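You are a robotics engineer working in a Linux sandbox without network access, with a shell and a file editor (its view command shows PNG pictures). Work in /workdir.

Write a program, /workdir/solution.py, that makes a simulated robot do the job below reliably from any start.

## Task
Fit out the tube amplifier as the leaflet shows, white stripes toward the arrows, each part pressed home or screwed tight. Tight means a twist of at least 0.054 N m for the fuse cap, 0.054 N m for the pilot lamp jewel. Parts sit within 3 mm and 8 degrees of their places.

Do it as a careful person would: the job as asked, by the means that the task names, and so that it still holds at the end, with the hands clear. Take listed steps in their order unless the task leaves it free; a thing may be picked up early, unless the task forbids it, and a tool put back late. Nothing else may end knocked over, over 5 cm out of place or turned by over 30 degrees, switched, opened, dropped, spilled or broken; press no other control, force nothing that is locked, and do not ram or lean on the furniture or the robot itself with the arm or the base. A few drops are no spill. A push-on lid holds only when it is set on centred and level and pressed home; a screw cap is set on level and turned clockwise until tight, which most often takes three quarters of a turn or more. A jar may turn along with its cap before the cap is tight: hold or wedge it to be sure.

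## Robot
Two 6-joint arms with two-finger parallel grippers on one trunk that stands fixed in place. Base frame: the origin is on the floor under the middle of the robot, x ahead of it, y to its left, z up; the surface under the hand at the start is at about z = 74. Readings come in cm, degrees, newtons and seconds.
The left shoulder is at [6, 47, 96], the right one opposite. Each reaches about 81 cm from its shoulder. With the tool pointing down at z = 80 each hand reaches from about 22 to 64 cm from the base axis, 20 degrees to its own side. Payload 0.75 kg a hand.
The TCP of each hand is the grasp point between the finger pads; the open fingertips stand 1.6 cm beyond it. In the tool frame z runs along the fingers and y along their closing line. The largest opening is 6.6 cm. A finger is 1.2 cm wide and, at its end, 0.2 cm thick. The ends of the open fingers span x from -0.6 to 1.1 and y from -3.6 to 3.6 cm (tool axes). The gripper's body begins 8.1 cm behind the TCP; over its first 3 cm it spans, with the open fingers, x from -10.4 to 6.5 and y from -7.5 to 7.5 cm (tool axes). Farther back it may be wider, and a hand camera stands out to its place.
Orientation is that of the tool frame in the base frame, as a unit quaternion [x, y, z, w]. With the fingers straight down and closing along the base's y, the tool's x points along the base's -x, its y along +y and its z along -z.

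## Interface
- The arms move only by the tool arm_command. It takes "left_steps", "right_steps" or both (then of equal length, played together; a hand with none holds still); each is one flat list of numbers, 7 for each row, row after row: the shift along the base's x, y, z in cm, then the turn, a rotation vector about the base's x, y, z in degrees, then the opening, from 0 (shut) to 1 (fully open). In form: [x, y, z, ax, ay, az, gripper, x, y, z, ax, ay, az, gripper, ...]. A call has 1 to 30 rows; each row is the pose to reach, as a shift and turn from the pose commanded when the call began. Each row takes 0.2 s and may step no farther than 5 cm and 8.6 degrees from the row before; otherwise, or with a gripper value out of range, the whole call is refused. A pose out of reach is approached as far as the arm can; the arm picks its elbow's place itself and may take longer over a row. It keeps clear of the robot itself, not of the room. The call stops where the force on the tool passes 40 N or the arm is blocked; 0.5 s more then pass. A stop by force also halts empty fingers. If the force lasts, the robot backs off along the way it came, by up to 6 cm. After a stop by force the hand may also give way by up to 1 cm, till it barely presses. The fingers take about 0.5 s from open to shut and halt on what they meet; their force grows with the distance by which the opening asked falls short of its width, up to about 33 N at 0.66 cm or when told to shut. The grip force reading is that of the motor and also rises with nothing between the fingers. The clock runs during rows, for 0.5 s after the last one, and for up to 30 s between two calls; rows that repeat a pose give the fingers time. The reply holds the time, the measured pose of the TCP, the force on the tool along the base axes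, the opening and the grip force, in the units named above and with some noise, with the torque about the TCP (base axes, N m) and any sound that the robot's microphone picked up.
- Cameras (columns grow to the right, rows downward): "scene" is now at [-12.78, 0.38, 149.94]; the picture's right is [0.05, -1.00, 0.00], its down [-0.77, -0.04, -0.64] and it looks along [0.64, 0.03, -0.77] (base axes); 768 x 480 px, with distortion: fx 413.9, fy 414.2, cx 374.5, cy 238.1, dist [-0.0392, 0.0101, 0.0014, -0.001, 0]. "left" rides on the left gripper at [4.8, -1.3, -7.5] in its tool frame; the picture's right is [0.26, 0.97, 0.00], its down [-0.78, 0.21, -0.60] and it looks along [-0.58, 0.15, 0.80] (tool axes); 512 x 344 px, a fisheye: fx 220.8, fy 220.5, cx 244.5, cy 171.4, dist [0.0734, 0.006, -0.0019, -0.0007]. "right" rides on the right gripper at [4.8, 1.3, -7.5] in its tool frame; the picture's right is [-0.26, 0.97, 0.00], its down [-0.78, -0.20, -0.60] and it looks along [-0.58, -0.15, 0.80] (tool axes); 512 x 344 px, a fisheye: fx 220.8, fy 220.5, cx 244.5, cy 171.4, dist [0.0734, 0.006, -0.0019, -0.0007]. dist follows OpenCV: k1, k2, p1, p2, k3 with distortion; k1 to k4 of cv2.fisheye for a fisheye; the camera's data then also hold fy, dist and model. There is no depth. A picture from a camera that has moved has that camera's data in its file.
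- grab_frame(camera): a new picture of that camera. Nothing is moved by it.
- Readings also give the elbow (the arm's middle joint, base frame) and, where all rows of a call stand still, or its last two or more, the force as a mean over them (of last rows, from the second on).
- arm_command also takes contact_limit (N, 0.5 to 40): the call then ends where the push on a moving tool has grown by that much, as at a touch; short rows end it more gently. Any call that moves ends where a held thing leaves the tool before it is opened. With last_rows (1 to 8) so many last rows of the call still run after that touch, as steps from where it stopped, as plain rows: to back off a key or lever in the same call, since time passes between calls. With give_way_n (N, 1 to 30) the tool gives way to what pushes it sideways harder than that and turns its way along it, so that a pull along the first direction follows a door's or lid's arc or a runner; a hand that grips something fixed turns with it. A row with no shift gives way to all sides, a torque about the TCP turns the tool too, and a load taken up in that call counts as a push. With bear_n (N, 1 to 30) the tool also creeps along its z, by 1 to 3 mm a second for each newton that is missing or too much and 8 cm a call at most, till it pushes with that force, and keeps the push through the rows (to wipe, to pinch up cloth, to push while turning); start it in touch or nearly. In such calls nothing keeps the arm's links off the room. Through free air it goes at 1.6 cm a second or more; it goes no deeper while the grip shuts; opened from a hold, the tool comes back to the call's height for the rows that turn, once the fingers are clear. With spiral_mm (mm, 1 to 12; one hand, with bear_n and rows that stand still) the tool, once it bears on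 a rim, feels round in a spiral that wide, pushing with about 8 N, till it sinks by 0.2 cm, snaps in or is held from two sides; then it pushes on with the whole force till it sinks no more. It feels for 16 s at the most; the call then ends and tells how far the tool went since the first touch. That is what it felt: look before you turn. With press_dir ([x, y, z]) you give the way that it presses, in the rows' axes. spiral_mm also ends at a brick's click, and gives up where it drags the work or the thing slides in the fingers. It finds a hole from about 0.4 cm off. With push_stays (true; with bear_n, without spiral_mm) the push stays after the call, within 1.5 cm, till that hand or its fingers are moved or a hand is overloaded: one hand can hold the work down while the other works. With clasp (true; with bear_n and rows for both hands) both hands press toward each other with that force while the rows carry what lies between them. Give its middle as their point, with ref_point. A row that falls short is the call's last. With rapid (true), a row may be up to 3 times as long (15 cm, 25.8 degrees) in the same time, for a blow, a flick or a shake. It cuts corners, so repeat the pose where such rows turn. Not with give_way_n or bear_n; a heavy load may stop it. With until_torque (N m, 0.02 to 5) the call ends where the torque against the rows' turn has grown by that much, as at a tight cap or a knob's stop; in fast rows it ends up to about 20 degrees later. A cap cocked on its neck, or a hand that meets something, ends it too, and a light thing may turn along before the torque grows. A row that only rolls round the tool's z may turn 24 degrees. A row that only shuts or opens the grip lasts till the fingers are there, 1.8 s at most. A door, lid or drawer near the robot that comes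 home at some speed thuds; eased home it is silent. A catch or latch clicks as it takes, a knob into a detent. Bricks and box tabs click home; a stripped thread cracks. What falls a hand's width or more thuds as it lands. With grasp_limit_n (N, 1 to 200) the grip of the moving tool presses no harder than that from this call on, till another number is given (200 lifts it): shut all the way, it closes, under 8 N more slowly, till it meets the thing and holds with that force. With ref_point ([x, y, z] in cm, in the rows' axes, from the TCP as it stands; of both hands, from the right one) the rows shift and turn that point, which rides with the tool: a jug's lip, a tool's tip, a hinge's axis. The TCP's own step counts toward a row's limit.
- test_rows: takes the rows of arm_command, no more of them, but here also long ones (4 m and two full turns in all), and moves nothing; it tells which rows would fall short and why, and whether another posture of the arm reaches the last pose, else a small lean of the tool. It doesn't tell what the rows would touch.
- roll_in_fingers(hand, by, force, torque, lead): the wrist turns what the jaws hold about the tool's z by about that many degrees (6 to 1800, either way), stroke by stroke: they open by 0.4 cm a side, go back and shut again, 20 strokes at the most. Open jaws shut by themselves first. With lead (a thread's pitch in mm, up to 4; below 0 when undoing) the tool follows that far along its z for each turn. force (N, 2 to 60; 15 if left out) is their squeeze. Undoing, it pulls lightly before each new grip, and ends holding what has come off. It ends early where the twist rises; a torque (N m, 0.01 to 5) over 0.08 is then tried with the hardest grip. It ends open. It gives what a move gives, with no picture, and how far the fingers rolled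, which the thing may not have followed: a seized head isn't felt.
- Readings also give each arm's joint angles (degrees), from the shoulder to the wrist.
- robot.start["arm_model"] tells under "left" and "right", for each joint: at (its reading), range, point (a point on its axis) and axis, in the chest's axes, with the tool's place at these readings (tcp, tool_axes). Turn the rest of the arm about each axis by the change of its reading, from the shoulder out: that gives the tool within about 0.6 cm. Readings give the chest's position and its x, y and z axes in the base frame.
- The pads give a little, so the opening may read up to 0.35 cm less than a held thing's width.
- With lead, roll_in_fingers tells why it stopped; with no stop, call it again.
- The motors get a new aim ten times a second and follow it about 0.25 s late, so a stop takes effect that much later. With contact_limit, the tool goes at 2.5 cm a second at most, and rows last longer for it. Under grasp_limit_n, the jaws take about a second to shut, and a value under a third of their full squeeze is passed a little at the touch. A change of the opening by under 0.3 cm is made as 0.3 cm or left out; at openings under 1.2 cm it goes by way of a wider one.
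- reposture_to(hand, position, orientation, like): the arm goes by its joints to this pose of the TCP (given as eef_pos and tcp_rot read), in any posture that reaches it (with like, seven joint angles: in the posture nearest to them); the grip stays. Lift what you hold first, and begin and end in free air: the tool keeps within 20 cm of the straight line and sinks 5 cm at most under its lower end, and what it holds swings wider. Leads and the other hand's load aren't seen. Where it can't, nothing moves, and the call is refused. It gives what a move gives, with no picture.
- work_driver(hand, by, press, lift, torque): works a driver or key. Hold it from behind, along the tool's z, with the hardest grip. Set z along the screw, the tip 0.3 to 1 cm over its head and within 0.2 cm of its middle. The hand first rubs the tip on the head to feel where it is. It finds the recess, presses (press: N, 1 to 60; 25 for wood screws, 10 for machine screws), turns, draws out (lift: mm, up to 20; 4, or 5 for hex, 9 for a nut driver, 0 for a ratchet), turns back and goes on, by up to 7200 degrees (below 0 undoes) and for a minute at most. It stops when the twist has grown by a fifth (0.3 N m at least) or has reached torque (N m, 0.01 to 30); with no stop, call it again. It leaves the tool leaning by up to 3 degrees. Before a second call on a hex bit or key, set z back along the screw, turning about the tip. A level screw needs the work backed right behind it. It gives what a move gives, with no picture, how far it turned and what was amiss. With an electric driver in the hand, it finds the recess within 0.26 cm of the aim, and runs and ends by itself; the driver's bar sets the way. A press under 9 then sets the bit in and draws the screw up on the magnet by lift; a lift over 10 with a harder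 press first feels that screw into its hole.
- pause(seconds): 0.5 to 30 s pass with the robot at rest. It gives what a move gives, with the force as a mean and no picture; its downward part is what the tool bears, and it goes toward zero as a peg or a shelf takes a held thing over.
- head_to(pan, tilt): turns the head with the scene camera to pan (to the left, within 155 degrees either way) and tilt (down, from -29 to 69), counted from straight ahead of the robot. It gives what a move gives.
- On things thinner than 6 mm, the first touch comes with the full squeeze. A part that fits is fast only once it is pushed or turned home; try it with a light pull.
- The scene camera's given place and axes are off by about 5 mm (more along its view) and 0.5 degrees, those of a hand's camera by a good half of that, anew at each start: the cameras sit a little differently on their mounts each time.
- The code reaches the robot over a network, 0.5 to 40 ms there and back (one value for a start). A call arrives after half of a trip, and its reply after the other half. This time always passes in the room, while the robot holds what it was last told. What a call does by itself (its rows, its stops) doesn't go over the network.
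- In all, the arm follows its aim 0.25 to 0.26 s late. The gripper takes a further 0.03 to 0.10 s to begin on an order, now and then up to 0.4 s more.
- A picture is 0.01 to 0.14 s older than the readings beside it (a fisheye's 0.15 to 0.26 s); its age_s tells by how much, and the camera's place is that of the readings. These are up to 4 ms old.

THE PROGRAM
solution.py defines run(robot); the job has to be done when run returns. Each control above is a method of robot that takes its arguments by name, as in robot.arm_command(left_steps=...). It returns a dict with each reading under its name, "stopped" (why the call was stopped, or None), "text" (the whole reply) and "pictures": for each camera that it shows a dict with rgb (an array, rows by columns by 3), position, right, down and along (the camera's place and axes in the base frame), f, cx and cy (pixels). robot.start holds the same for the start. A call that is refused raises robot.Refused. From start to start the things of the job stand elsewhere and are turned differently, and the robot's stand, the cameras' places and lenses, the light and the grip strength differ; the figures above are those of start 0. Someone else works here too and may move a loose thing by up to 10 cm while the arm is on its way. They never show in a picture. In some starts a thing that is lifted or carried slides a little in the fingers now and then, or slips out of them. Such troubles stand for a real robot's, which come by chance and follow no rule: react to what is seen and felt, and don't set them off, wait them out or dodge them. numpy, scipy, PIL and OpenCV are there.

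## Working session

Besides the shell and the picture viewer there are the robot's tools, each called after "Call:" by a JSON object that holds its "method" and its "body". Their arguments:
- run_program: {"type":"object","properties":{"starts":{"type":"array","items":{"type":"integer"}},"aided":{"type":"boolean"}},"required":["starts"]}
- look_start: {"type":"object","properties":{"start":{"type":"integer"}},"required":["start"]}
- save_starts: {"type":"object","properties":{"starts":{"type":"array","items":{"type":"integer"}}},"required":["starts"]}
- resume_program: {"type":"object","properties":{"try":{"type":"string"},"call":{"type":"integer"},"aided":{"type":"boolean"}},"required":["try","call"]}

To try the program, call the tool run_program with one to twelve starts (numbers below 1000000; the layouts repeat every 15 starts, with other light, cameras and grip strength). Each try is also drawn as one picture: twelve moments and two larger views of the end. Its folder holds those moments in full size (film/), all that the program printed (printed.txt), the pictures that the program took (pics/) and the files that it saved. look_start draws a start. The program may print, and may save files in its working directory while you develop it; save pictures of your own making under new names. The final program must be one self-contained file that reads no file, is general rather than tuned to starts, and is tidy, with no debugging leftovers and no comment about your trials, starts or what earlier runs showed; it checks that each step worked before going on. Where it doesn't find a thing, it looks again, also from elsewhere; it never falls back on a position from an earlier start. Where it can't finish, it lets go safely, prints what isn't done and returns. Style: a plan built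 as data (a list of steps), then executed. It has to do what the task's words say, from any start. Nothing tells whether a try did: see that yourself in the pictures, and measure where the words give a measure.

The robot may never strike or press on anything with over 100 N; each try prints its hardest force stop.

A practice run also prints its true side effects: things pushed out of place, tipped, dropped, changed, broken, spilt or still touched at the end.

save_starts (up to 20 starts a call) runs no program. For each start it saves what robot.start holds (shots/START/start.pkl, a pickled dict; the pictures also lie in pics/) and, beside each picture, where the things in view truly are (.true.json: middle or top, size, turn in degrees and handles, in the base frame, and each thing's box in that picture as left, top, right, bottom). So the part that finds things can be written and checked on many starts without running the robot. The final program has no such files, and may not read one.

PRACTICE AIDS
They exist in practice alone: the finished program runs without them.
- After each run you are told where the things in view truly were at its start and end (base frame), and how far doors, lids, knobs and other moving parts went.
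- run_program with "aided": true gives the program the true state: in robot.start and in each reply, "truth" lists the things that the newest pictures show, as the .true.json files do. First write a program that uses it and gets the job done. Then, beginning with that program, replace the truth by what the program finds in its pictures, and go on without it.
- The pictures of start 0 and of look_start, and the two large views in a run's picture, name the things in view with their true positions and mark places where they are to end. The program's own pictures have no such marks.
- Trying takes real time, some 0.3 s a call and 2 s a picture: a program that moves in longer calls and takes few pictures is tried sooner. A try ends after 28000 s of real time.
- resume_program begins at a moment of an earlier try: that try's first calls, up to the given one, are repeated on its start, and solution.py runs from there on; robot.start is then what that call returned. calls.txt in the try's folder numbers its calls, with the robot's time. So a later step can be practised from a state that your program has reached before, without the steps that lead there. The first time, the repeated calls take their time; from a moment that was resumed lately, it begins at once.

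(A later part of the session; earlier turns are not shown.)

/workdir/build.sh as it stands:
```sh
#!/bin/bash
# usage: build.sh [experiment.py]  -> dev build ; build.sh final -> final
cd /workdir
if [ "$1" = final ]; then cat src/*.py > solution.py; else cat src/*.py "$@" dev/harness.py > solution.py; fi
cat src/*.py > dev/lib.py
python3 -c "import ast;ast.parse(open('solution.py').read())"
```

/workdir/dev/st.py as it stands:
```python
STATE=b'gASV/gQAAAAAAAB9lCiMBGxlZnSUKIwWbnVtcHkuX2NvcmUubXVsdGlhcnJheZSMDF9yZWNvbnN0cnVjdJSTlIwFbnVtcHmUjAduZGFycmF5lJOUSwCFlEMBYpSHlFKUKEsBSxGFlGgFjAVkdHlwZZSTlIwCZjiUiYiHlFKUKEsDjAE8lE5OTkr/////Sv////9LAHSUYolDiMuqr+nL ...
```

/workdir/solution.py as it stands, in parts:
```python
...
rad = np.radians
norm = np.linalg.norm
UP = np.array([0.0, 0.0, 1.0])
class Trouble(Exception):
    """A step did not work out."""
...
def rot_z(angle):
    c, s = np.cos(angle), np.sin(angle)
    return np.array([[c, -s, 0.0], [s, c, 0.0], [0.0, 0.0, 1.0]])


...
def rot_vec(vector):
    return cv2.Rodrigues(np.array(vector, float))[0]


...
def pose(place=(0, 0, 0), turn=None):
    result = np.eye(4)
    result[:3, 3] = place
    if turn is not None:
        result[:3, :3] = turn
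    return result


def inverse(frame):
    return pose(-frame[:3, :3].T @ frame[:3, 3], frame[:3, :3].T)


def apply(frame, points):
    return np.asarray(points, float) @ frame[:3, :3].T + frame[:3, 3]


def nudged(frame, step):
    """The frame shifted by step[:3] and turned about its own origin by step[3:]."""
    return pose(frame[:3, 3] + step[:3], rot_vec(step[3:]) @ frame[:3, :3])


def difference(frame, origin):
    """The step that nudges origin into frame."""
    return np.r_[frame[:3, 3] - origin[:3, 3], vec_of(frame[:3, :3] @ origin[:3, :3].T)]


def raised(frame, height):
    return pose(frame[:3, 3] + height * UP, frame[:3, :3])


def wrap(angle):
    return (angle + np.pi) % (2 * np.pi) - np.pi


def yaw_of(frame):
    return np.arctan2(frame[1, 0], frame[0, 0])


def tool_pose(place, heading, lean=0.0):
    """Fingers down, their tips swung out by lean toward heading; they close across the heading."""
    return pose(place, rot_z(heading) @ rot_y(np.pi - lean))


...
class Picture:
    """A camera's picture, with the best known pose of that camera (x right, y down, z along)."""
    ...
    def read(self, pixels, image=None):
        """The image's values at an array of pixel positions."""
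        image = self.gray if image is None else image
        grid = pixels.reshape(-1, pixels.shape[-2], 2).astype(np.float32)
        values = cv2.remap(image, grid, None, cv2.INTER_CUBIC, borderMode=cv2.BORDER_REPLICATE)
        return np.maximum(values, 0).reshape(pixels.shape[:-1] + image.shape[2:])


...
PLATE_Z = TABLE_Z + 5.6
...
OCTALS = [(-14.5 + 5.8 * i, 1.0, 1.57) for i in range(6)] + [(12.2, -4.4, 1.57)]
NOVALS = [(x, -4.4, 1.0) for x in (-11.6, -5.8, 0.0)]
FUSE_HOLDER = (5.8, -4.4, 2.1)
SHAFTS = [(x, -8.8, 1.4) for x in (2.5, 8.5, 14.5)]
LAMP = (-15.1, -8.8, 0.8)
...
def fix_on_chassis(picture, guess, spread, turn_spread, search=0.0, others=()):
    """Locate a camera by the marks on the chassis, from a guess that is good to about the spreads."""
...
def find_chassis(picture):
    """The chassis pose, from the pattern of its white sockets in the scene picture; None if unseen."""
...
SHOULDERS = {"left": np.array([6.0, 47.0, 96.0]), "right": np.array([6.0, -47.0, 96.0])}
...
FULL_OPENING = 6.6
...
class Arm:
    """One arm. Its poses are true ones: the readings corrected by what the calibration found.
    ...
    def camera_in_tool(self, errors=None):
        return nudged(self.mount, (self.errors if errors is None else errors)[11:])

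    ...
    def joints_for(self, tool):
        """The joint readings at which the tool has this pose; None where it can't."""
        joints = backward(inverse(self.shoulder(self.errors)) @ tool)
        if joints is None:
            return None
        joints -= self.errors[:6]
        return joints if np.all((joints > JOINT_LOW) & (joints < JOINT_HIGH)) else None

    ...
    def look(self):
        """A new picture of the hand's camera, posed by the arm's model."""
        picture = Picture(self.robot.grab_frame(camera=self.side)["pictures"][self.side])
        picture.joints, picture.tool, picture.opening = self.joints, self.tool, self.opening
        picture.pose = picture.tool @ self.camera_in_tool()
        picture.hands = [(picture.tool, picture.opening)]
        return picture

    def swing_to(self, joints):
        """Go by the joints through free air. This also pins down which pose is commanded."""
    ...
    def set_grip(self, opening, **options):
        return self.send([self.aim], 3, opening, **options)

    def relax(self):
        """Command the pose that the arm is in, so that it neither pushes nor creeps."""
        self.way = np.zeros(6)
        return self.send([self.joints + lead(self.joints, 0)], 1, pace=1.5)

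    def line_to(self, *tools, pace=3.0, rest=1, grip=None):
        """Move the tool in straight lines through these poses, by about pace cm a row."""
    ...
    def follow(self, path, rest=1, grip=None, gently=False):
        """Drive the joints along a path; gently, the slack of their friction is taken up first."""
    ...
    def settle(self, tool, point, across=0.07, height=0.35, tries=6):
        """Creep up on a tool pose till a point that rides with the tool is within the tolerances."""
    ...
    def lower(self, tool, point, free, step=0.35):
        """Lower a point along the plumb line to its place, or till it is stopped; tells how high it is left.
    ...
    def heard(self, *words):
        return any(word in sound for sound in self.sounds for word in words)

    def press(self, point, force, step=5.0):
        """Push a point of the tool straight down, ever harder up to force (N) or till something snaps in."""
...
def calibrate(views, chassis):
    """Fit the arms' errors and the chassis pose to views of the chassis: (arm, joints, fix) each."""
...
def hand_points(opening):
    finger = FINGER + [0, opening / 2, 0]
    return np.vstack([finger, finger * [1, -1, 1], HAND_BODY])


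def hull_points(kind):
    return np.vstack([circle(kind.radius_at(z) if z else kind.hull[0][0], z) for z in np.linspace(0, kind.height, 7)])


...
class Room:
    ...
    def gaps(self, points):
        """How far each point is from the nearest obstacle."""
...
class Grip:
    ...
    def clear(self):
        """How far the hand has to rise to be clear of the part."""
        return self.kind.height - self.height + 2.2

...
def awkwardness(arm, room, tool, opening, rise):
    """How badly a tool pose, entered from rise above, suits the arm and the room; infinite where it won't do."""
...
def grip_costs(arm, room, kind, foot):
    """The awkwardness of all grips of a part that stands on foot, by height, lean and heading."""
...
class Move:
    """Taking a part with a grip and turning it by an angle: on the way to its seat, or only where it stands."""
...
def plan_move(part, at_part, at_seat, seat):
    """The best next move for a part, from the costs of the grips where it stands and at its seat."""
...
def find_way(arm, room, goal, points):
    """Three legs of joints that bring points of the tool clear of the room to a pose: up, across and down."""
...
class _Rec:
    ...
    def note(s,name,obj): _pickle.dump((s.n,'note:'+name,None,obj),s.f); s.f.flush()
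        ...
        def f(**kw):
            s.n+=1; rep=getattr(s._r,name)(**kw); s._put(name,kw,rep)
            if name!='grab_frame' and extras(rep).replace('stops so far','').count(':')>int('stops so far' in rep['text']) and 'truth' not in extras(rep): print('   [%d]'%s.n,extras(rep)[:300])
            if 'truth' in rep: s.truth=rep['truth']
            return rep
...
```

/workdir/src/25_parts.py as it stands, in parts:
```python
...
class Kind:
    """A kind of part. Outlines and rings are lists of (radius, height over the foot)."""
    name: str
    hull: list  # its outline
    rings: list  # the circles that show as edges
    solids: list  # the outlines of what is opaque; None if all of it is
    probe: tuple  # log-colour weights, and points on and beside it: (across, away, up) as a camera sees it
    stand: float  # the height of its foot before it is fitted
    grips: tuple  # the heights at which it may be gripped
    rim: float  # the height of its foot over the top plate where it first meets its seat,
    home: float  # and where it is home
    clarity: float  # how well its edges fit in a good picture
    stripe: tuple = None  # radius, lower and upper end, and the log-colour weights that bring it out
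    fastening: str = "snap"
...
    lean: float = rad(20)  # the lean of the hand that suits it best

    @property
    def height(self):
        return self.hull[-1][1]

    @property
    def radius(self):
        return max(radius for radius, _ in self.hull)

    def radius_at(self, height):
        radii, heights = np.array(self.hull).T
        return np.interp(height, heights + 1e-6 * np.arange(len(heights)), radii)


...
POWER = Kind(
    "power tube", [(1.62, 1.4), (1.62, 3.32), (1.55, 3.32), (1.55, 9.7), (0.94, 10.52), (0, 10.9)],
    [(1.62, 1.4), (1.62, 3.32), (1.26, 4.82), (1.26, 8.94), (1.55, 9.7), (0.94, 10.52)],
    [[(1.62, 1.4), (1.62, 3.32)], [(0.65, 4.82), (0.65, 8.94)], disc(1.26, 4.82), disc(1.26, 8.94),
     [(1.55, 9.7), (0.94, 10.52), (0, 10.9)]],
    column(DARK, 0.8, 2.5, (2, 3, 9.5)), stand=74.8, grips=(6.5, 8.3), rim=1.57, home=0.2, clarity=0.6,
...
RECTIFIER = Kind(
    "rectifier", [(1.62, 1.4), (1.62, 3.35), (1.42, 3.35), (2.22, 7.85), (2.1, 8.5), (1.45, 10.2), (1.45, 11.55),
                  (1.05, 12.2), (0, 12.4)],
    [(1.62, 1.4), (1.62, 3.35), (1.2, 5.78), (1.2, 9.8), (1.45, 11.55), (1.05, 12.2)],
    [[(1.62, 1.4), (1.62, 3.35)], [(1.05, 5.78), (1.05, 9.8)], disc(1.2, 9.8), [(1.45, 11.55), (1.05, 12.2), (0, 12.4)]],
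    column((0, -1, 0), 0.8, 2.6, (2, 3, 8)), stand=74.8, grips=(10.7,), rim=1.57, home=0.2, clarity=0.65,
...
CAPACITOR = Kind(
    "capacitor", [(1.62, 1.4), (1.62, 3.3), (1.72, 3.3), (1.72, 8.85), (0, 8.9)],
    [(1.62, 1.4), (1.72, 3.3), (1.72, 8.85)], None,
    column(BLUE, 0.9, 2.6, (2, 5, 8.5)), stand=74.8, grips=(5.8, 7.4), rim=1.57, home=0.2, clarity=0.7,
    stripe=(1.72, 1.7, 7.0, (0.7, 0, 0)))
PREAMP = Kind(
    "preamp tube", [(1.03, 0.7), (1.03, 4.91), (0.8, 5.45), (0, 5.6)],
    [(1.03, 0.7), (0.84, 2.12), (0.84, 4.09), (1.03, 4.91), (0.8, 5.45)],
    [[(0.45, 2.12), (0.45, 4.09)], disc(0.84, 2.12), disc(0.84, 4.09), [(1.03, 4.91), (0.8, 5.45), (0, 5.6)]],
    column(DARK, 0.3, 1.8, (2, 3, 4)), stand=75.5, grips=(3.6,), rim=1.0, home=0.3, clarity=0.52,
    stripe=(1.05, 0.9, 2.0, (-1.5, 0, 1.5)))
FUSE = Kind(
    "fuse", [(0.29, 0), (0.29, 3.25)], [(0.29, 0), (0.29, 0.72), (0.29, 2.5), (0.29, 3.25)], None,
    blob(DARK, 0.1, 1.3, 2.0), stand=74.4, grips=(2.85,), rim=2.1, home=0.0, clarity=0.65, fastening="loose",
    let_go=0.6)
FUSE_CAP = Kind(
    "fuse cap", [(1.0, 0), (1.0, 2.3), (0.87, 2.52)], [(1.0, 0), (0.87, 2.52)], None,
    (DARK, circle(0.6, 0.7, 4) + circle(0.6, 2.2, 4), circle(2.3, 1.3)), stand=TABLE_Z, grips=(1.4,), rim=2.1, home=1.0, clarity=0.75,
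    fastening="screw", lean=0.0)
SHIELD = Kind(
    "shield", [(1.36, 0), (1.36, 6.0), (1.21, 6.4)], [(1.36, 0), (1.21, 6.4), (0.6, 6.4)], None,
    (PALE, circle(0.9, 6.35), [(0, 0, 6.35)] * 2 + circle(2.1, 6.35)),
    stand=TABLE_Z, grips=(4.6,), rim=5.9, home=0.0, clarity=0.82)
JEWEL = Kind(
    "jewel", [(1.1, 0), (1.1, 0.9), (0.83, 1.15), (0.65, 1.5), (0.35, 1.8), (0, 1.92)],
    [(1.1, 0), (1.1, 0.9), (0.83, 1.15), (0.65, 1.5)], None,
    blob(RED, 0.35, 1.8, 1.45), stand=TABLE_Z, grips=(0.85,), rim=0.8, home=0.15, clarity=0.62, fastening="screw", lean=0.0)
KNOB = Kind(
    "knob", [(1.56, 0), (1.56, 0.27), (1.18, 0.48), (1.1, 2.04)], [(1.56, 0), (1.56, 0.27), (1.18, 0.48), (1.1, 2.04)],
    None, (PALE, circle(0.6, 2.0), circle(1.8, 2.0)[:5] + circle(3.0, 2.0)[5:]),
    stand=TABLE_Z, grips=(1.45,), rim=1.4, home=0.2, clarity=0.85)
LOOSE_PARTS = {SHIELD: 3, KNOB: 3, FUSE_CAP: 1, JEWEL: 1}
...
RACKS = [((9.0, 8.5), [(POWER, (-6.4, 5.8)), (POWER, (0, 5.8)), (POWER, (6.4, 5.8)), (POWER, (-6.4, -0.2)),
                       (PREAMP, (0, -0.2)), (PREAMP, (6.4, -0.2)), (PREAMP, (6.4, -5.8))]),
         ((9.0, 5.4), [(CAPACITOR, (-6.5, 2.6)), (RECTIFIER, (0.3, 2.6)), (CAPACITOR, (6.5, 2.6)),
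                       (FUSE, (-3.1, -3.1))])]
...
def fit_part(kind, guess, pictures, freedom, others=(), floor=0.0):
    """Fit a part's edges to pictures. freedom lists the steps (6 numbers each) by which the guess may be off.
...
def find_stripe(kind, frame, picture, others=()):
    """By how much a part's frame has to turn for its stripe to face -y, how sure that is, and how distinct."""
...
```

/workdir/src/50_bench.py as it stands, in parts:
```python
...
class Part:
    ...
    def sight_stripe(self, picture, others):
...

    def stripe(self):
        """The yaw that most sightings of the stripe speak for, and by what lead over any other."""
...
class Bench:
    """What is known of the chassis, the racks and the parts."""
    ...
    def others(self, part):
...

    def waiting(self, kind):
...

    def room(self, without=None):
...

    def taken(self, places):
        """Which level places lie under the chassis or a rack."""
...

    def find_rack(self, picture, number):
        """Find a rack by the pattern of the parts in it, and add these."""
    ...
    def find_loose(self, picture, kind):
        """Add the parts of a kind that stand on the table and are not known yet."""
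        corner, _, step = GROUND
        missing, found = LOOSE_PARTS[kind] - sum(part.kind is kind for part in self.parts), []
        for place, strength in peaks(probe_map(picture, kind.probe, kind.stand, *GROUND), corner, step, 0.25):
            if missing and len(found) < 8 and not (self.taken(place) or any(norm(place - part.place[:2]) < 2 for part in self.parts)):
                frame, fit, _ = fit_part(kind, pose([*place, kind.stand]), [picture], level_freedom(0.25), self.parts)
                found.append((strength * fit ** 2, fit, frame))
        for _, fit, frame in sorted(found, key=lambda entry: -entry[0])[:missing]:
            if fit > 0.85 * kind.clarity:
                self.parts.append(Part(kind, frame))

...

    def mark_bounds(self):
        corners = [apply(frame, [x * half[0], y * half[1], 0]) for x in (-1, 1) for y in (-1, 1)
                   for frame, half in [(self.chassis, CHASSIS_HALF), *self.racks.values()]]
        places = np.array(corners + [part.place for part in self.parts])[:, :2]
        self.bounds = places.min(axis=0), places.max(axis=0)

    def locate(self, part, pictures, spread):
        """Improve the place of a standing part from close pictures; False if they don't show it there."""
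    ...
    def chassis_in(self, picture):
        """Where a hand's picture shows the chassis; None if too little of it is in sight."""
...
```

```bash
cd /workdir && cat > src/70_fitter.py <<'E'
# ---------------------------------------------------------------- doing the job

PARKED = (22.0, 51.0, 105.0)
HEAD_VIEWS = [(0, 48), (18, 52), (-18, 52), (0, 38)]  # pan and tilt in degrees
CALIBRATION_VIEWS = [  # the left tool's place in the chassis frame, its heading and lean in degrees
    ((-10, -6, 15), -20, 10), ((-8, -7, 12), -55, 5), ((-4, -9, 11), -45, 35), ((-13, -6, 12), 10, 30),
    ((-16, -4, 12), -30, -10), ((-15, -6, 11), -75, 20), ((-8, -9, 9), -10, 10), ((-12, -8, 15), -35, 40)]
SEARCH_VIEWS = [((28, 34, 99), 0), ((30, 12, 99), 0), ((46, 36, 101), 0), ((48, 30, 101), -50)]  # place, heading
SURE_STRIPE = 0.2
HOPS = [(0, 0), (0, 0), (1, 0), (-1, 0), (0, 1), (0, -1), (2, 0), (-2, 0), (1, 1), (-1, -1), (1, -1), (-1, 1)]


@dataclass
class Load:
    """A part in a hand: its pose in the tool frame as first known and as last seen, and where it came from."""
    part: Part
    grip: Grip
    taken: np.ndarray
    held: np.ndarray
    origin: np.ndarray

    @property
    def foot(self):
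        return self.held[:3, 3]


def checked(moved, arm):
    if not moved:
        raise Trouble(f"the {arm.side} arm was stopped: {arm.reply['stopped']}")


class Fitter:
    """The robot at the bench."""

    def __init__(self, robot):
        self.robot, self.bench = robot, Bench()
        self.arms = [Arm(robot, side) for side in SHOULDERS]
        self.loads = {}

    # ------------------------------------------------------------ getting about

    def travel(self, arm, goal, opening=None):
        """Bring the tool, with what it holds, to a pose from above."""
        load = self.loads.get(arm)
        points = hand_points(max(arm.opening, opening or 0))
        if load:
            points = np.vstack([points, apply(load.held, hull_points(load.part.kind))])
        up, across, down = find_way(arm, self.bench.room(load and load.part), goal, points)
        checked(arm.follow(up[1:] + across + down, 2, opening), arm)

    def park(self, arm):
        goal = tool_pose(np.multiply(PARKED, [1, arm.sign, 1]), 0)
        if norm(arm.tool[:3, 3] - goal[:3, 3]) > 5:
            self.travel(arm, goal)

    def clear_for(self, arm):
        for other in self.arms:
            if other is not arm:
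                self.park(other)

    # ------------------------------------------------------------ looking round

    def scene(self, pan, tilt):
        self.robot.head_to(pan=pan, tilt=tilt)
        return Picture(self.robot.grab_frame(camera="scene")["pictures"]["scene"])

    def set_up(self):
        """Find the chassis, and calibrate both arms on it."""
        bench, views = self.bench, []
        for arm in self.arms:
            arm.swing_to(arm.joints_for(tool_pose(np.multiply(PARKED, [1, arm.sign, 1]), 0)))
        for view in HEAD_VIEWS:
            if bench.chassis is None:
                bench.chassis = find_chassis(self.scene(*view))
        if bench.chassis is None:
            raise Trouble("the chassis is not to be seen")
        for arm in self.arms:
            home, count = arm.tool, 0
            arm.line_to(tool_pose([42, 24 * arm.sign, 99], 0, rad(15)))
            for place, heading, lean in CALIBRATION_VIEWS:
                tool = tool_pose(apply(bench.chassis, np.multiply(place, [arm.sign, 1, 1])),
                                 arm.sign * rad(heading), rad(lean))
                while arm.joints_for(tool) is None:
                    tool[:2, 3] += 0.02 * (SHOULDERS[arm.side] - tool[:3, 3])[:2]
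                checked(arm.line_to(tool, rest=2), arm)
                picture = arm.look()
                fix = fix_on_chassis(picture, inverse(bench.chassis) @ picture.pose, 1.0, rad(3), 2.0 if count else 3.5)
                if fix is not None:
                    views.append((arm, picture.joints, fix))
                    bench.chassis, count = calibrate(views, bench.chassis), count + 1
            arm.line_to(raised(arm.tool, 4), home)
            if count < 5:
                raise Trouble(f"the {arm.side} hand's camera can't make out the chassis")

    def survey(self):
        """Look for the parts that are not fitted yet: with the head, and if need be with the hands."""
        bench = self.bench
        for arm in self.arms:
            self.park(arm)
        bench.parts = [part for part in bench.parts if part.fitted or part.kind not in LOOSE_PARTS]
        for view in HEAD_VIEWS:
            picture = self.scene(*view)
            fix = fix_on_chassis(picture, inverse(bench.chassis) @ picture.pose, 0.5, rad(0.6), 2.0, bench.parts)
            if fix is not None:
                picture.pose = bench.chassis @ fix.camera
            if bench.search(picture):
                return
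        for arm, (place, heading) in itertools.product(self.arms, SEARCH_VIEWS):
            self.clear_for(arm)
            self.travel(arm, tool_pose(np.multiply(place, [1, arm.sign, 1]), arm.sign * rad(heading), rad(-10)))
            if bench.search(arm.look()):
                return

    def stripe_view(self, arm, part, heading):
        """A tool pose from which the camera sees a part's stripe band closely along a heading; None if none."""
        room, (radius, low, high, _) = self.bench.room(), part.kind.stripe
        ahead = rot_z(heading)[:, 0]
        band = part.place + (low + high) / 2 * UP - radius * ahead
        for distance, slope, askew in itertools.product((12, 14, 16, 18, 21, 24), rad([42, 52, 32, 62]), rad([12, 26])):
            tool = tool_pose([0, 0, 0], heading, rad(54) - slope + askew)
            eye = band + distance * (np.sin(slope) * UP - np.cos(slope) * ahead)
            tool[:3, 3] = eye - tool[:3, :3] @ arm.camera_in_tool()[:3, 3]
            sight = np.linspace(band - 0.3 * ahead, eye, 20)
            if room.gaps(sight[2:]).min() > 0.2 and awkwardness(arm, room, raised(tool, -1), FULL_OPENING, 6) < 8:
                return tool
        return None

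    def inspect(self, arm, part):
        """Look at a part from ever new sides till its stripe is found; its neighbours' are noted on the way."""
        for heading in rad([0, -45, 45, -85, 85, -20, 20, -120, 120]):
            if part.stripe()[1] > SURE_STRIPE:
                return
            tool = self.stripe_view(arm, part, heading)
            if tool is not None:
                self.travel(arm, tool, FULL_OPENING)
                picture = arm.look()
                for other in self.bench.waiting(part.kind):
                    if self.bench.locate(other, [picture], 0.4):
                        other.sight_stripe(picture, self.bench.others(other))

    # ------------------------------------------------------------ taking a part

    def take(self, arm, part, grip):
        """Grip a standing part."""
        self.travel(arm, raised(grip.tool(part.place), grip.clear), grip.opening)
        pictures = [arm.look()]
        if not self.bench.locate(part, pictures, 0.5):
            raise Trouble(f"the {part.kind.name} is not where it was")
        tool = grip.tool(part.place)
        arm.settle(raised(tool, grip.clear - 0.5), grip.pad, across=0.25, height=0.6, tries=3)
        checked(arm.line_to(raised(tool, 1.0), pace=0.8, rest=2), arm)
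        pictures.append(arm.look())
        if not self.bench.locate(part, pictures[1:], 0.15) or not self.bench.locate(part, pictures, 0.1):
            raise Trouble(f"the {part.kind.name} is not between the fingers")
        tool = grip.tool(part.place)
        arm.settle(raised(tool, 0.8), grip.pad, across=0.15, height=0.45, tries=3)
        arm.lower(tool, grip.pad, 0.0, 0.45)
        arm.settle(tool, grip.pad, across=0.12, height=0.2, tries=3)
        arm.set_grip(0)
        if not -0.5 < arm.opening - grip.width < 0.3:
            raise Trouble(f"the fingers did not close on the {part.kind.name}")
        held = inverse(arm.tool) @ part.frame
        held[1, 3] = 0.0
        held[:3, :3] = rot_vec(np.cross(held[:3, 2], held[:3, 2] * [1, 0, 1])) @ held[:3, :3]
        self.loads[arm] = Load(part, grip, held, held, part.frame)

    def lift(self, arm, height):
        checked(arm.line_to(raised(arm.tool, height), pace=0.7, rest=2), arm)

    def view_load(self, arm, foot_level=None):
        """See how the part lies in the hand. foot_level is the height over the top plate at which it stands.

        Tells where the picture shows the chassis.
        """
        load, picture = self.loads[arm], arm.look()
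        kind, tool = load.part.kind, picture.tool
        chassis = self.bench.chassis_in(picture)
        chassis = self.bench.chassis if chassis is None else chassis
        guess, across = tool @ load.taken, tool[:3, 1]
        axis = guess[:3, 2]
        ahead, pivot = np.cross(across, axis), -load.grip.height * axis
        rise = 1.0
        if foot_level is not None:
            ray = apply(guess, [0, 0, kind.height / 2]) - picture.pose[:3, 3]
            excess = apply(inverse(chassis), guess[:3, 3])[2] - foot_level
            guess, rise = nudged(guess, np.r_[-excess * ray / min(ray[2], -0.5 * norm(ray)), 0, 0, 0]), 0.2

        def fit(slide, tilt):
            tilts = [rad(tilt) * across, rad(0.7) * ahead]
            return fit_part(kind, guess, [picture], [np.r_[shift, 0, 0, 0] for shift in
                                                     (0.1 * across, slide * ahead, rise * slide * axis)]
                            + [np.r_[np.cross(turn, pivot), turn] for turn in tilts], self.bench.others(load.part))

        (frame, score, _), (slid, slid_score, _) = fit(0.08, 0.8), fit(0.4, 6)
        if slid_score > score + 0.1:
            frame, score, load.taken = slid, slid_score, inverse(tool) @ slid
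        if score < 0.5 * kind.clarity:
            raise Trouble(f"the {kind.name} is not to be seen in the hand")
        if kind.stripe:
            turn, spread, strength = find_stripe(kind, frame, picture, self.bench.others(load.part))
            if strength > 0.3 and spread < rad(3):
                frame, load.taken = frame @ pose(turn=rot_z(turn)), load.taken @ pose(turn=rot_z(turn))
        load.held = inverse(tool) @ frame
        return chassis

    def let_go(self, arm):
        """Open the fingers and rise clear of the part, which stays as it stands."""
        load = self.loads.pop(arm)
        frame = arm.tool @ load.held
        load.part.frame = pose(frame[:3, 3], rot_z(yaw_of(frame)))
        arm.set_grip(load.grip.opening)
        self.lift(arm, load.grip.clear)

    def put_back(self, arm, turn=0.0):
        """Stand the held part where it came from, turned by an angle."""
        load = self.loads[arm]
        part, origin = load.part, load.origin
        tool = load.grip.tool(origin[:3, 3], turn)
        tool[:3, 3] += origin[:3, 3] - apply(tool, load.foot)
        if norm(apply(arm.tool, load.foot) - origin[:3, 3]) > 1:
            self.travel(arm, raised(tool, 3.5))
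            arm.settle(raised(tool, 2.8), load.foot)
        arm.lower(tool, load.foot, 0.0)
        self.let_go(arm)
        part.frame[:3, 3] = origin[:3, 3]
        part.sightings = [(yaw_of(part.frame), rad(3), 0.5 * SURE_STRIPE)]

    def twist(self, arm, angle):
        """Turn the held part about its upright axis."""
        axis = pose(apply(arm.tool, self.loads[arm].foot))
        count = int(abs(angle) / rad(8)) + 1
        checked(arm.line_to(*[axis @ pose(turn=rot_z(angle * (i + 1) / count)) @ inverse(axis) @ arm.tool
                              for i in range(count)], pace=0.7, rest=2), arm)

    # ------------------------------------------------------------ fitting a part

    def insert(self, arm, seat):
        """Lower the held part into a seat, a pose in the chassis frame; on meeting the rim, aim anew."""
        load = self.loads[arm]
        kind = load.part.kind
        depth = kind.rim - kind.home
        self.travel(arm, raised(self.bench.chassis @ seat @ inverse(load.held), depth + 2.5))
        chassis = self.view_load(arm)
        tool = chassis @ seat @ inverse(load.held)
        if awkwardness(arm, self.room_at(seat, load.part), tool, load.grip.width, 0) == np.inf:
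            raise Trouble(f"the {kind.name} can't be fitted with this grip")
        checked(arm.line_to(raised(tool, depth + 1.2), pace=0.5, rest=2), arm)
        arm.settle(raised(tool, depth + 1.0), load.foot, across=0.2, tries=2)
        chassis = self.view_load(arm)
        for hop in HOPS:
            tool = chassis @ seat @ inverse(load.held)
            tool[:2, 3] += 0.12 * rot_z(load.grip.heading)[:2, :2] @ hop
            arm.settle(raised(tool, depth + 0.7), load.foot)
            height = arm.lower(tool, load.foot, depth - 0.1, max(0.35, depth / 10))
            if height < 0.55 * depth:
                return
            arm.relax()
            chassis = self.view_load(arm, kind.home + height)
            self.lift(arm, depth + 1.1 - height)
        raise Trouble(f"the {kind.name} does not find its seat")

    def room_at(self, seat, part):
        """The room as it is for a hand at a seat."""
        return self.bench.room(part)

    def fasten(self, arm):
        load = self.loads[arm]
        if load.part.kind.fastening == "snap":
            arm.press(load.foot, 35)
            if not arm.heard("snap", "click"):
                raise Trouble(f"the {load.part.kind.name} does not snap in")
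        elif load.part.kind.fastening == "screw":
            self.screw(arm)

    def screw(self, arm):
        pass

    def choose(self, kind, seat):
        """The arm and the move by which a part of this kind gets to its seat most easily."""
        bench, best = self.bench, (None, Move(np.inf, None, None, 0))
        parts = bench.waiting(kind)
        if not parts:
            raise Trouble(f"no {kind.name} is to be seen")
        for arm in sorted(self.arms, key=lambda arm: norm(SHOULDERS[arm.side] - parts[0].place)):
            if best[1].cost < np.inf:
                break
            self.clear_for(arm)
            for part in parts if kind.stripe else []:
                self.inspect(arm, part)
            at_seat = grip_costs(arm, bench.room(), kind, raised(seat, kind.let_go)[:3, 3])
            for part in parts:
                move = plan_move(part, grip_costs(arm, bench.room(part), kind, part.place), at_seat, seat)
                best = min(best, (arm, move), key=lambda entry: entry[1].cost)
        if best[0] is None:
            raise Trouble(f"no {kind.name} can be brought to its place")
        return best

    def fit(self, kind, spot):
        """Fit a part of a kind at a spot of the chassis."""
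        seat = pose([*spot[:2], kind.home])
        for _ in range(4):
            arm, move = self.choose(kind, self.bench.chassis @ seat)
            self.take(arm, move.part, move.grip)
            if not move.in_place:
                break
            self.lift(arm, 0.3)
            self.twist(arm, move.turn)
            self.put_back(arm, move.turn)
        else:
            raise Trouble(f"the {kind.name} can't be turned to suit")
        if not kind.stripe:
            seat = seat @ pose(turn=rot_z(yaw_of(move.part.frame) + move.turn - yaw_of(self.bench.chassis)))
        self.lift(arm, 3.0)
        arm.sounds.clear()
        self.insert(arm, raised(seat, kind.let_go))
        self.fasten(arm)
        self.let_go(arm)
        move.part.frame, move.part.fitted = self.bench.chassis @ seat, True
        self.check(arm, move.part)

    def check(self, arm, part):
        arm.look()

    def recover(self):
        """After trouble: put back what the hands hold, and look round anew."""
        for arm in self.arms:
            arm.relax()
            if arm in self.loads and arm.opening < 0.5 * self.loads[arm].grip.width:
                self.loads.pop(arm)
            if arm in self.loads:
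                self.lift(arm, 2)
                self.put_back(arm)
            elif arm.grip == 0:
                arm.set_grip(4.0)
        self.survey()


E
cat > src/80_plan.py <<'E'
# ---------------------------------------------------------------- the plan
# The leaflet's steps in their order; within a step, the far seats come first.

PLAN = [
    ("power tubes", [(POWER, OCTALS[3]), (POWER, OCTALS[2]), (POWER, OCTALS[1]), (POWER, OCTALS[0])]),
    ("rectifier and capacitors", [(RECTIFIER, OCTALS[4]), (CAPACITOR, OCTALS[5]), (CAPACITOR, OCTALS[6])]),
    ("fuse and preamp tubes", [(FUSE, FUSE_HOLDER), (PREAMP, NOVALS[2]), (PREAMP, NOVALS[1]), (PREAMP, NOVALS[0])]),
    ("fuse cap and shields", [(FUSE_CAP, FUSE_HOLDER), (SHIELD, NOVALS[2]), (SHIELD, NOVALS[1]), (SHIELD, NOVALS[0])]),
    ("jewel and knobs", [(JEWEL, LAMP), (KNOB, SHAFTS[0]), (KNOB, SHAFTS[1]), (KNOB, SHAFTS[2])]),
]
TRIES = 3


def execute(fitter, steps):
    """Work through the steps; tells what could not be done."""
    undone = []
    for title, kind, spot in steps:
        for attempt in range(TRIES):
            try:
                fitter.fit(kind, spot)
                break
            except Trouble as trouble:
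                print(f"{title}: {trouble}")
                fitter.recover()
        else:
            undone.append(f"{kind.name} at {spot[:2]}")
    return undone


def run(robot):
    fitter = Fitter(robot)
    fitter.set_up()
    fitter.survey()
    undone = execute(fitter, [(title, kind, spot) for title, fittings in PLAN for kind, spot in fittings])
    for arm in fitter.arms:
        fitter.park(arm)
    print("Not done: " + "; ".join(undone) if undone else "All parts are fitted.")
E
python3 - <<'E'
s=open('/workdir/src/25_parts.py').read()
s=s.replace('''    lean: float = rad(20)''','''    let_go: float = 0.0  # how far over home the fingers leave it
    lean: float = rad(20)''')
s=s.replace('fastening="loose")','fastening="loose",\n    let_go=0.6)')
open('/workdir/src/25_parts.py','w').write(s)
s=open('/workdir/src/50_bench.py').read()
s=s.replace('''    def mark_bounds(self):
''','''    def search(self, picture):
        """Add what a picture shows of the things that are missing; tells whether all are known now."""
        for number in range(len(RACKS)):
            if number not in self.racks:
                self.find_rack(picture, number)
        for kind in LOOSE_PARTS:
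            self.find_loose(picture, kind)
        self.mark_bounds()
        return len(self.parts) == sum(LOOSE_PARTS.values()) + sum(len(members) for _, members in RACKS)

    def mark_bounds(self):
''')
s=s.replace("            if len(found) < 8 and not (","            if missing and len(found) < 8 and not (")
open('/workdir/src/50_bench.py','w').write(s)
E
cat > dev/trace.py <<'E'

# ---- development tracing (never part of the final program)
import pickle as _pk, base64 as _b64, copy as _copy
KINDS=(POWER,RECTIFIER,CAPACITOR,PREAMP,FUSE,FUSE_CAP,SHIELD,JEWEL,KNOB)
def kind_named(n): return [k for k in KINDS if k.name==n][0]
TN={POWER:'power',RECTIFIER:'rectif',CAPACITOR:'capac',PREAMP:'preamp',SHIELD:'shield',KNOB:'knob',FUSE:'fuse',FUSE_CAP:'fuse cap',JEWEL:'jewel'}
class _P(_pk.Pickler):
    def persistent_id(s,o):
        if isinstance(o,Kind): return ('kind',o.name)
        if isinstance(o,type) and o.__name__ in('Fitter','Bench','Part','Arm','Load','Grip','Move','Picture'): return ('class',o.__name__)
        if type(o).__name__=='_Rec': return ('robot',0)
def freeze(o):
    import io; f=io.BytesIO(); _P(f,2).dump(o); return f.getvalue()
def thaw(b,robot=None):
    import io; u=_pk.Unpickler(io.BytesIO(b))
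    class U(_pk.Unpickler):
        def persistent_load(s,i): return kind_named(i[1]) if i[0]=='kind' else globals()[i[1]] if i[0]=='class' else robot
    return U(io.BytesIO(b)).load()
F=None
def snap(tag):
    for a in F.arms: a.reply={**a.reply,'pictures':{},'truth':None}
    F.robot.note('snap',(tag,freeze(F)))
def say(*a): print('[%d]'%F.robot.n,*a)
def truth_local(kind,near):
    """true foot place in the chassis frame, yaw, tilt"""
    T=F.robot.truth or []; c=[t for t in T if 'chassis' in t['name']]
    if c: F.true_c=pose([*c[0]['centre'][:2],PLATE_Z],rot_z(rad(c[0]['yaw'])))
    if not hasattr(F,'true_c'): return ''
    w=apply(F.true_c,near); ts=[t for t in T if TN[kind] in t['name'] and norm(np.array(t['centre'][:2])-w[:2])<3]
    if not ts: return ''
    t=ts[0]; l=apply(inverse(F.true_c),[*t['centre'][:2],t['foot_top_z'][0]])
    return 'TRUE d %s yaw %.0f tilt %s'%(l-near,np.degrees(wrap(rad(t['yaw'])-yaw_of(F.true_c))),t['tilt'])
def _wrap(cls,name,before=None,after=None):
    old=getattr(cls,name) if cls else globals()[name]
    def new(*a,**k):
        if before: before(*a,**k)
        r=old(*a,**k)
        if after: after(r,*a,**k)
        return r
    if cls: setattr(cls,name,new)
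    else: globals()[name]=new
FITS=[]; FIXES=[]
def _init(r,s,robot):
    global F; F=s
def loc(frame,C=None):
    L=inverse(F.bench.chassis if C is None else C)@frame
    return '%s yaw %.1f tilt %s'%(L[:3,3],np.degrees(yaw_of(L)),np.degrees(L[:2,2]).round(1))
def _fit(s,kind,spot): say('=====',kind.name,spot[:2],'clock %.0f'%s.arms[0].reply['clock'] if 0 else ''); snap(('fit',kind.name,spot))
def _choose(r,s,kind,seat):
    a,m=r; g=m.grip; say('choose',a.side,m.part.place,'cost %.1f h %.1f lean %.0f head %.0f turn %.0f'%(m.cost,g.height,*np.degrees([g.lean,g.heading,m.turn])),'TWIST'*m.in_place)
def _locate(r,s,part,pictures,spread):
    L=inverse(s.chassis)@part.frame; say(' locate',len(pictures),r,'%.2f'%FITS[-1][1],part.place[:2],truth_local(part.kind,L[:3,3]))
    F.robot.note('locate',(part.kind.name,part.frame,r,FITS[-1][1]))
def _stripe(r,kind,frame,p,others=()):
    y=np.degrees(wrap(yaw_of(frame)+r[0]-yaw_of(F.bench.chassis))); say('  stripe %.1f sd %.1f s %.2f'%(y,np.degrees(r[1]),r[2]))
    F.robot.note('stripe',(kind.name,frame,r,[(o.kind.name,o.frame) for o in others]))
def _view(r,s,arm,foot_level=None):
    l=s.loads[arm]; W=arm.tool@l.held; L=inverse(r)@W
    say(' view',foot_level and round(foot_level,2),'fits %.2f %.2f'%(FITS[-2][1],FITS[-1][1]),'moved',W[:3,3]-apply(arm.tool,l.taken[:3,3]),'marks',FIXES[-1] and FIXES[-1].marks,difference(r@pose(L[:3,3]),s.bench.chassis@pose(L[:3,3]))[:3],'at',loc(W,r),truth_local(l.part.kind,L[:3,3]))
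    F.robot.note('view',(l.part.kind.name,W,arm.tool@l.taken,r,FITS[-2][:2],FITS[-1][:2]))
def _lower(r,a,tool,point,*x,**k): say(' lower h %.2f off'%r,(apply(a.tool,point)-apply(tool,point))[:2],'rot',np.degrees(difference(a.tool,tool)[3:]).round(1),'F',a.force)
def _press(r,a,point,*x,**k): say(' pressed',loc(a.tool@F.loads[a].held),a.sounds)
def _check(r,s,arm,part): say(' END',truth_local(part.kind,apply(inverse(s.bench.chassis),part.place)))
_wrap(Fitter,'__init__',None,_init); _wrap(Fitter,'fit',_fit); _wrap(Fitter,'choose',None,_choose); _wrap(Bench,'locate',None,_locate)
_wrap(None,'fit_part',None,lambda r,*a,**k:FITS.append(r)); _wrap(None,'fix_on_chassis',None,lambda r,*a,**k:FIXES.append(r)); _wrap(None,'find_stripe',None,_stripe)
_wrap(Fitter,'view_load',None,_view); _wrap(Arm,'lower',None,_lower); _wrap(Arm,'press',None,_press); _wrap(Fitter,'check',None,_check)
_wrap(Fitter,'take',None,lambda r,s,arm,part,grip:say(' took opening %.2f of %.2f'%(arm.opening,grip.width),'pad off',apply(arm.tool,grip.pad)-part.place-grip.height*UP))
_wrap(Fitter,'fasten',lambda s,arm:snap(('fasten',arm.side)))
_wrap(Fitter,'survey',None,lambda r,s:say('survey',len(s.bench.parts),s.bench.chassis[:2,3],[(p.kind.name[:6],p.place[:2].round(1).tolist()) for p in s.bench.parts if p.kind in LOOSE_PARTS and not p.fitted]))
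_wrap(Arm,'look',None,lambda r,a:F.robot.note('look',(a.side,r.pose,r.hands)))
def resumed(robot):
    global F; F=thaw(_b64.b64decode(STATE),robot)
    for a in F.arms: a.take(robot.start)
    return F
STEPS=[(t,k,s) for t,fs in PLAN for k,s in fs]
E
cat > dev/state.py <<'E'
import sys,pickle,base64; sys.path.insert(0,'/workdir/dev')
from logs import load
S=[(n,r) for n,nm,k,r in load(sys.argv[1]) if nm=='note:snap']
if len(sys.argv)<3: print([(n,r[0]) for n,r in S])
else: open('/workdir/dev/st.py','w').write('STATE=%r\n'%base64.b64encode([r for n,r in S if n==int(sys.argv[2])][-1][1]))
E
./build.sh dev/trace.py; python3 -m pyflakes solution.py 2>/dev/null | head
```

```text
(no output)
```

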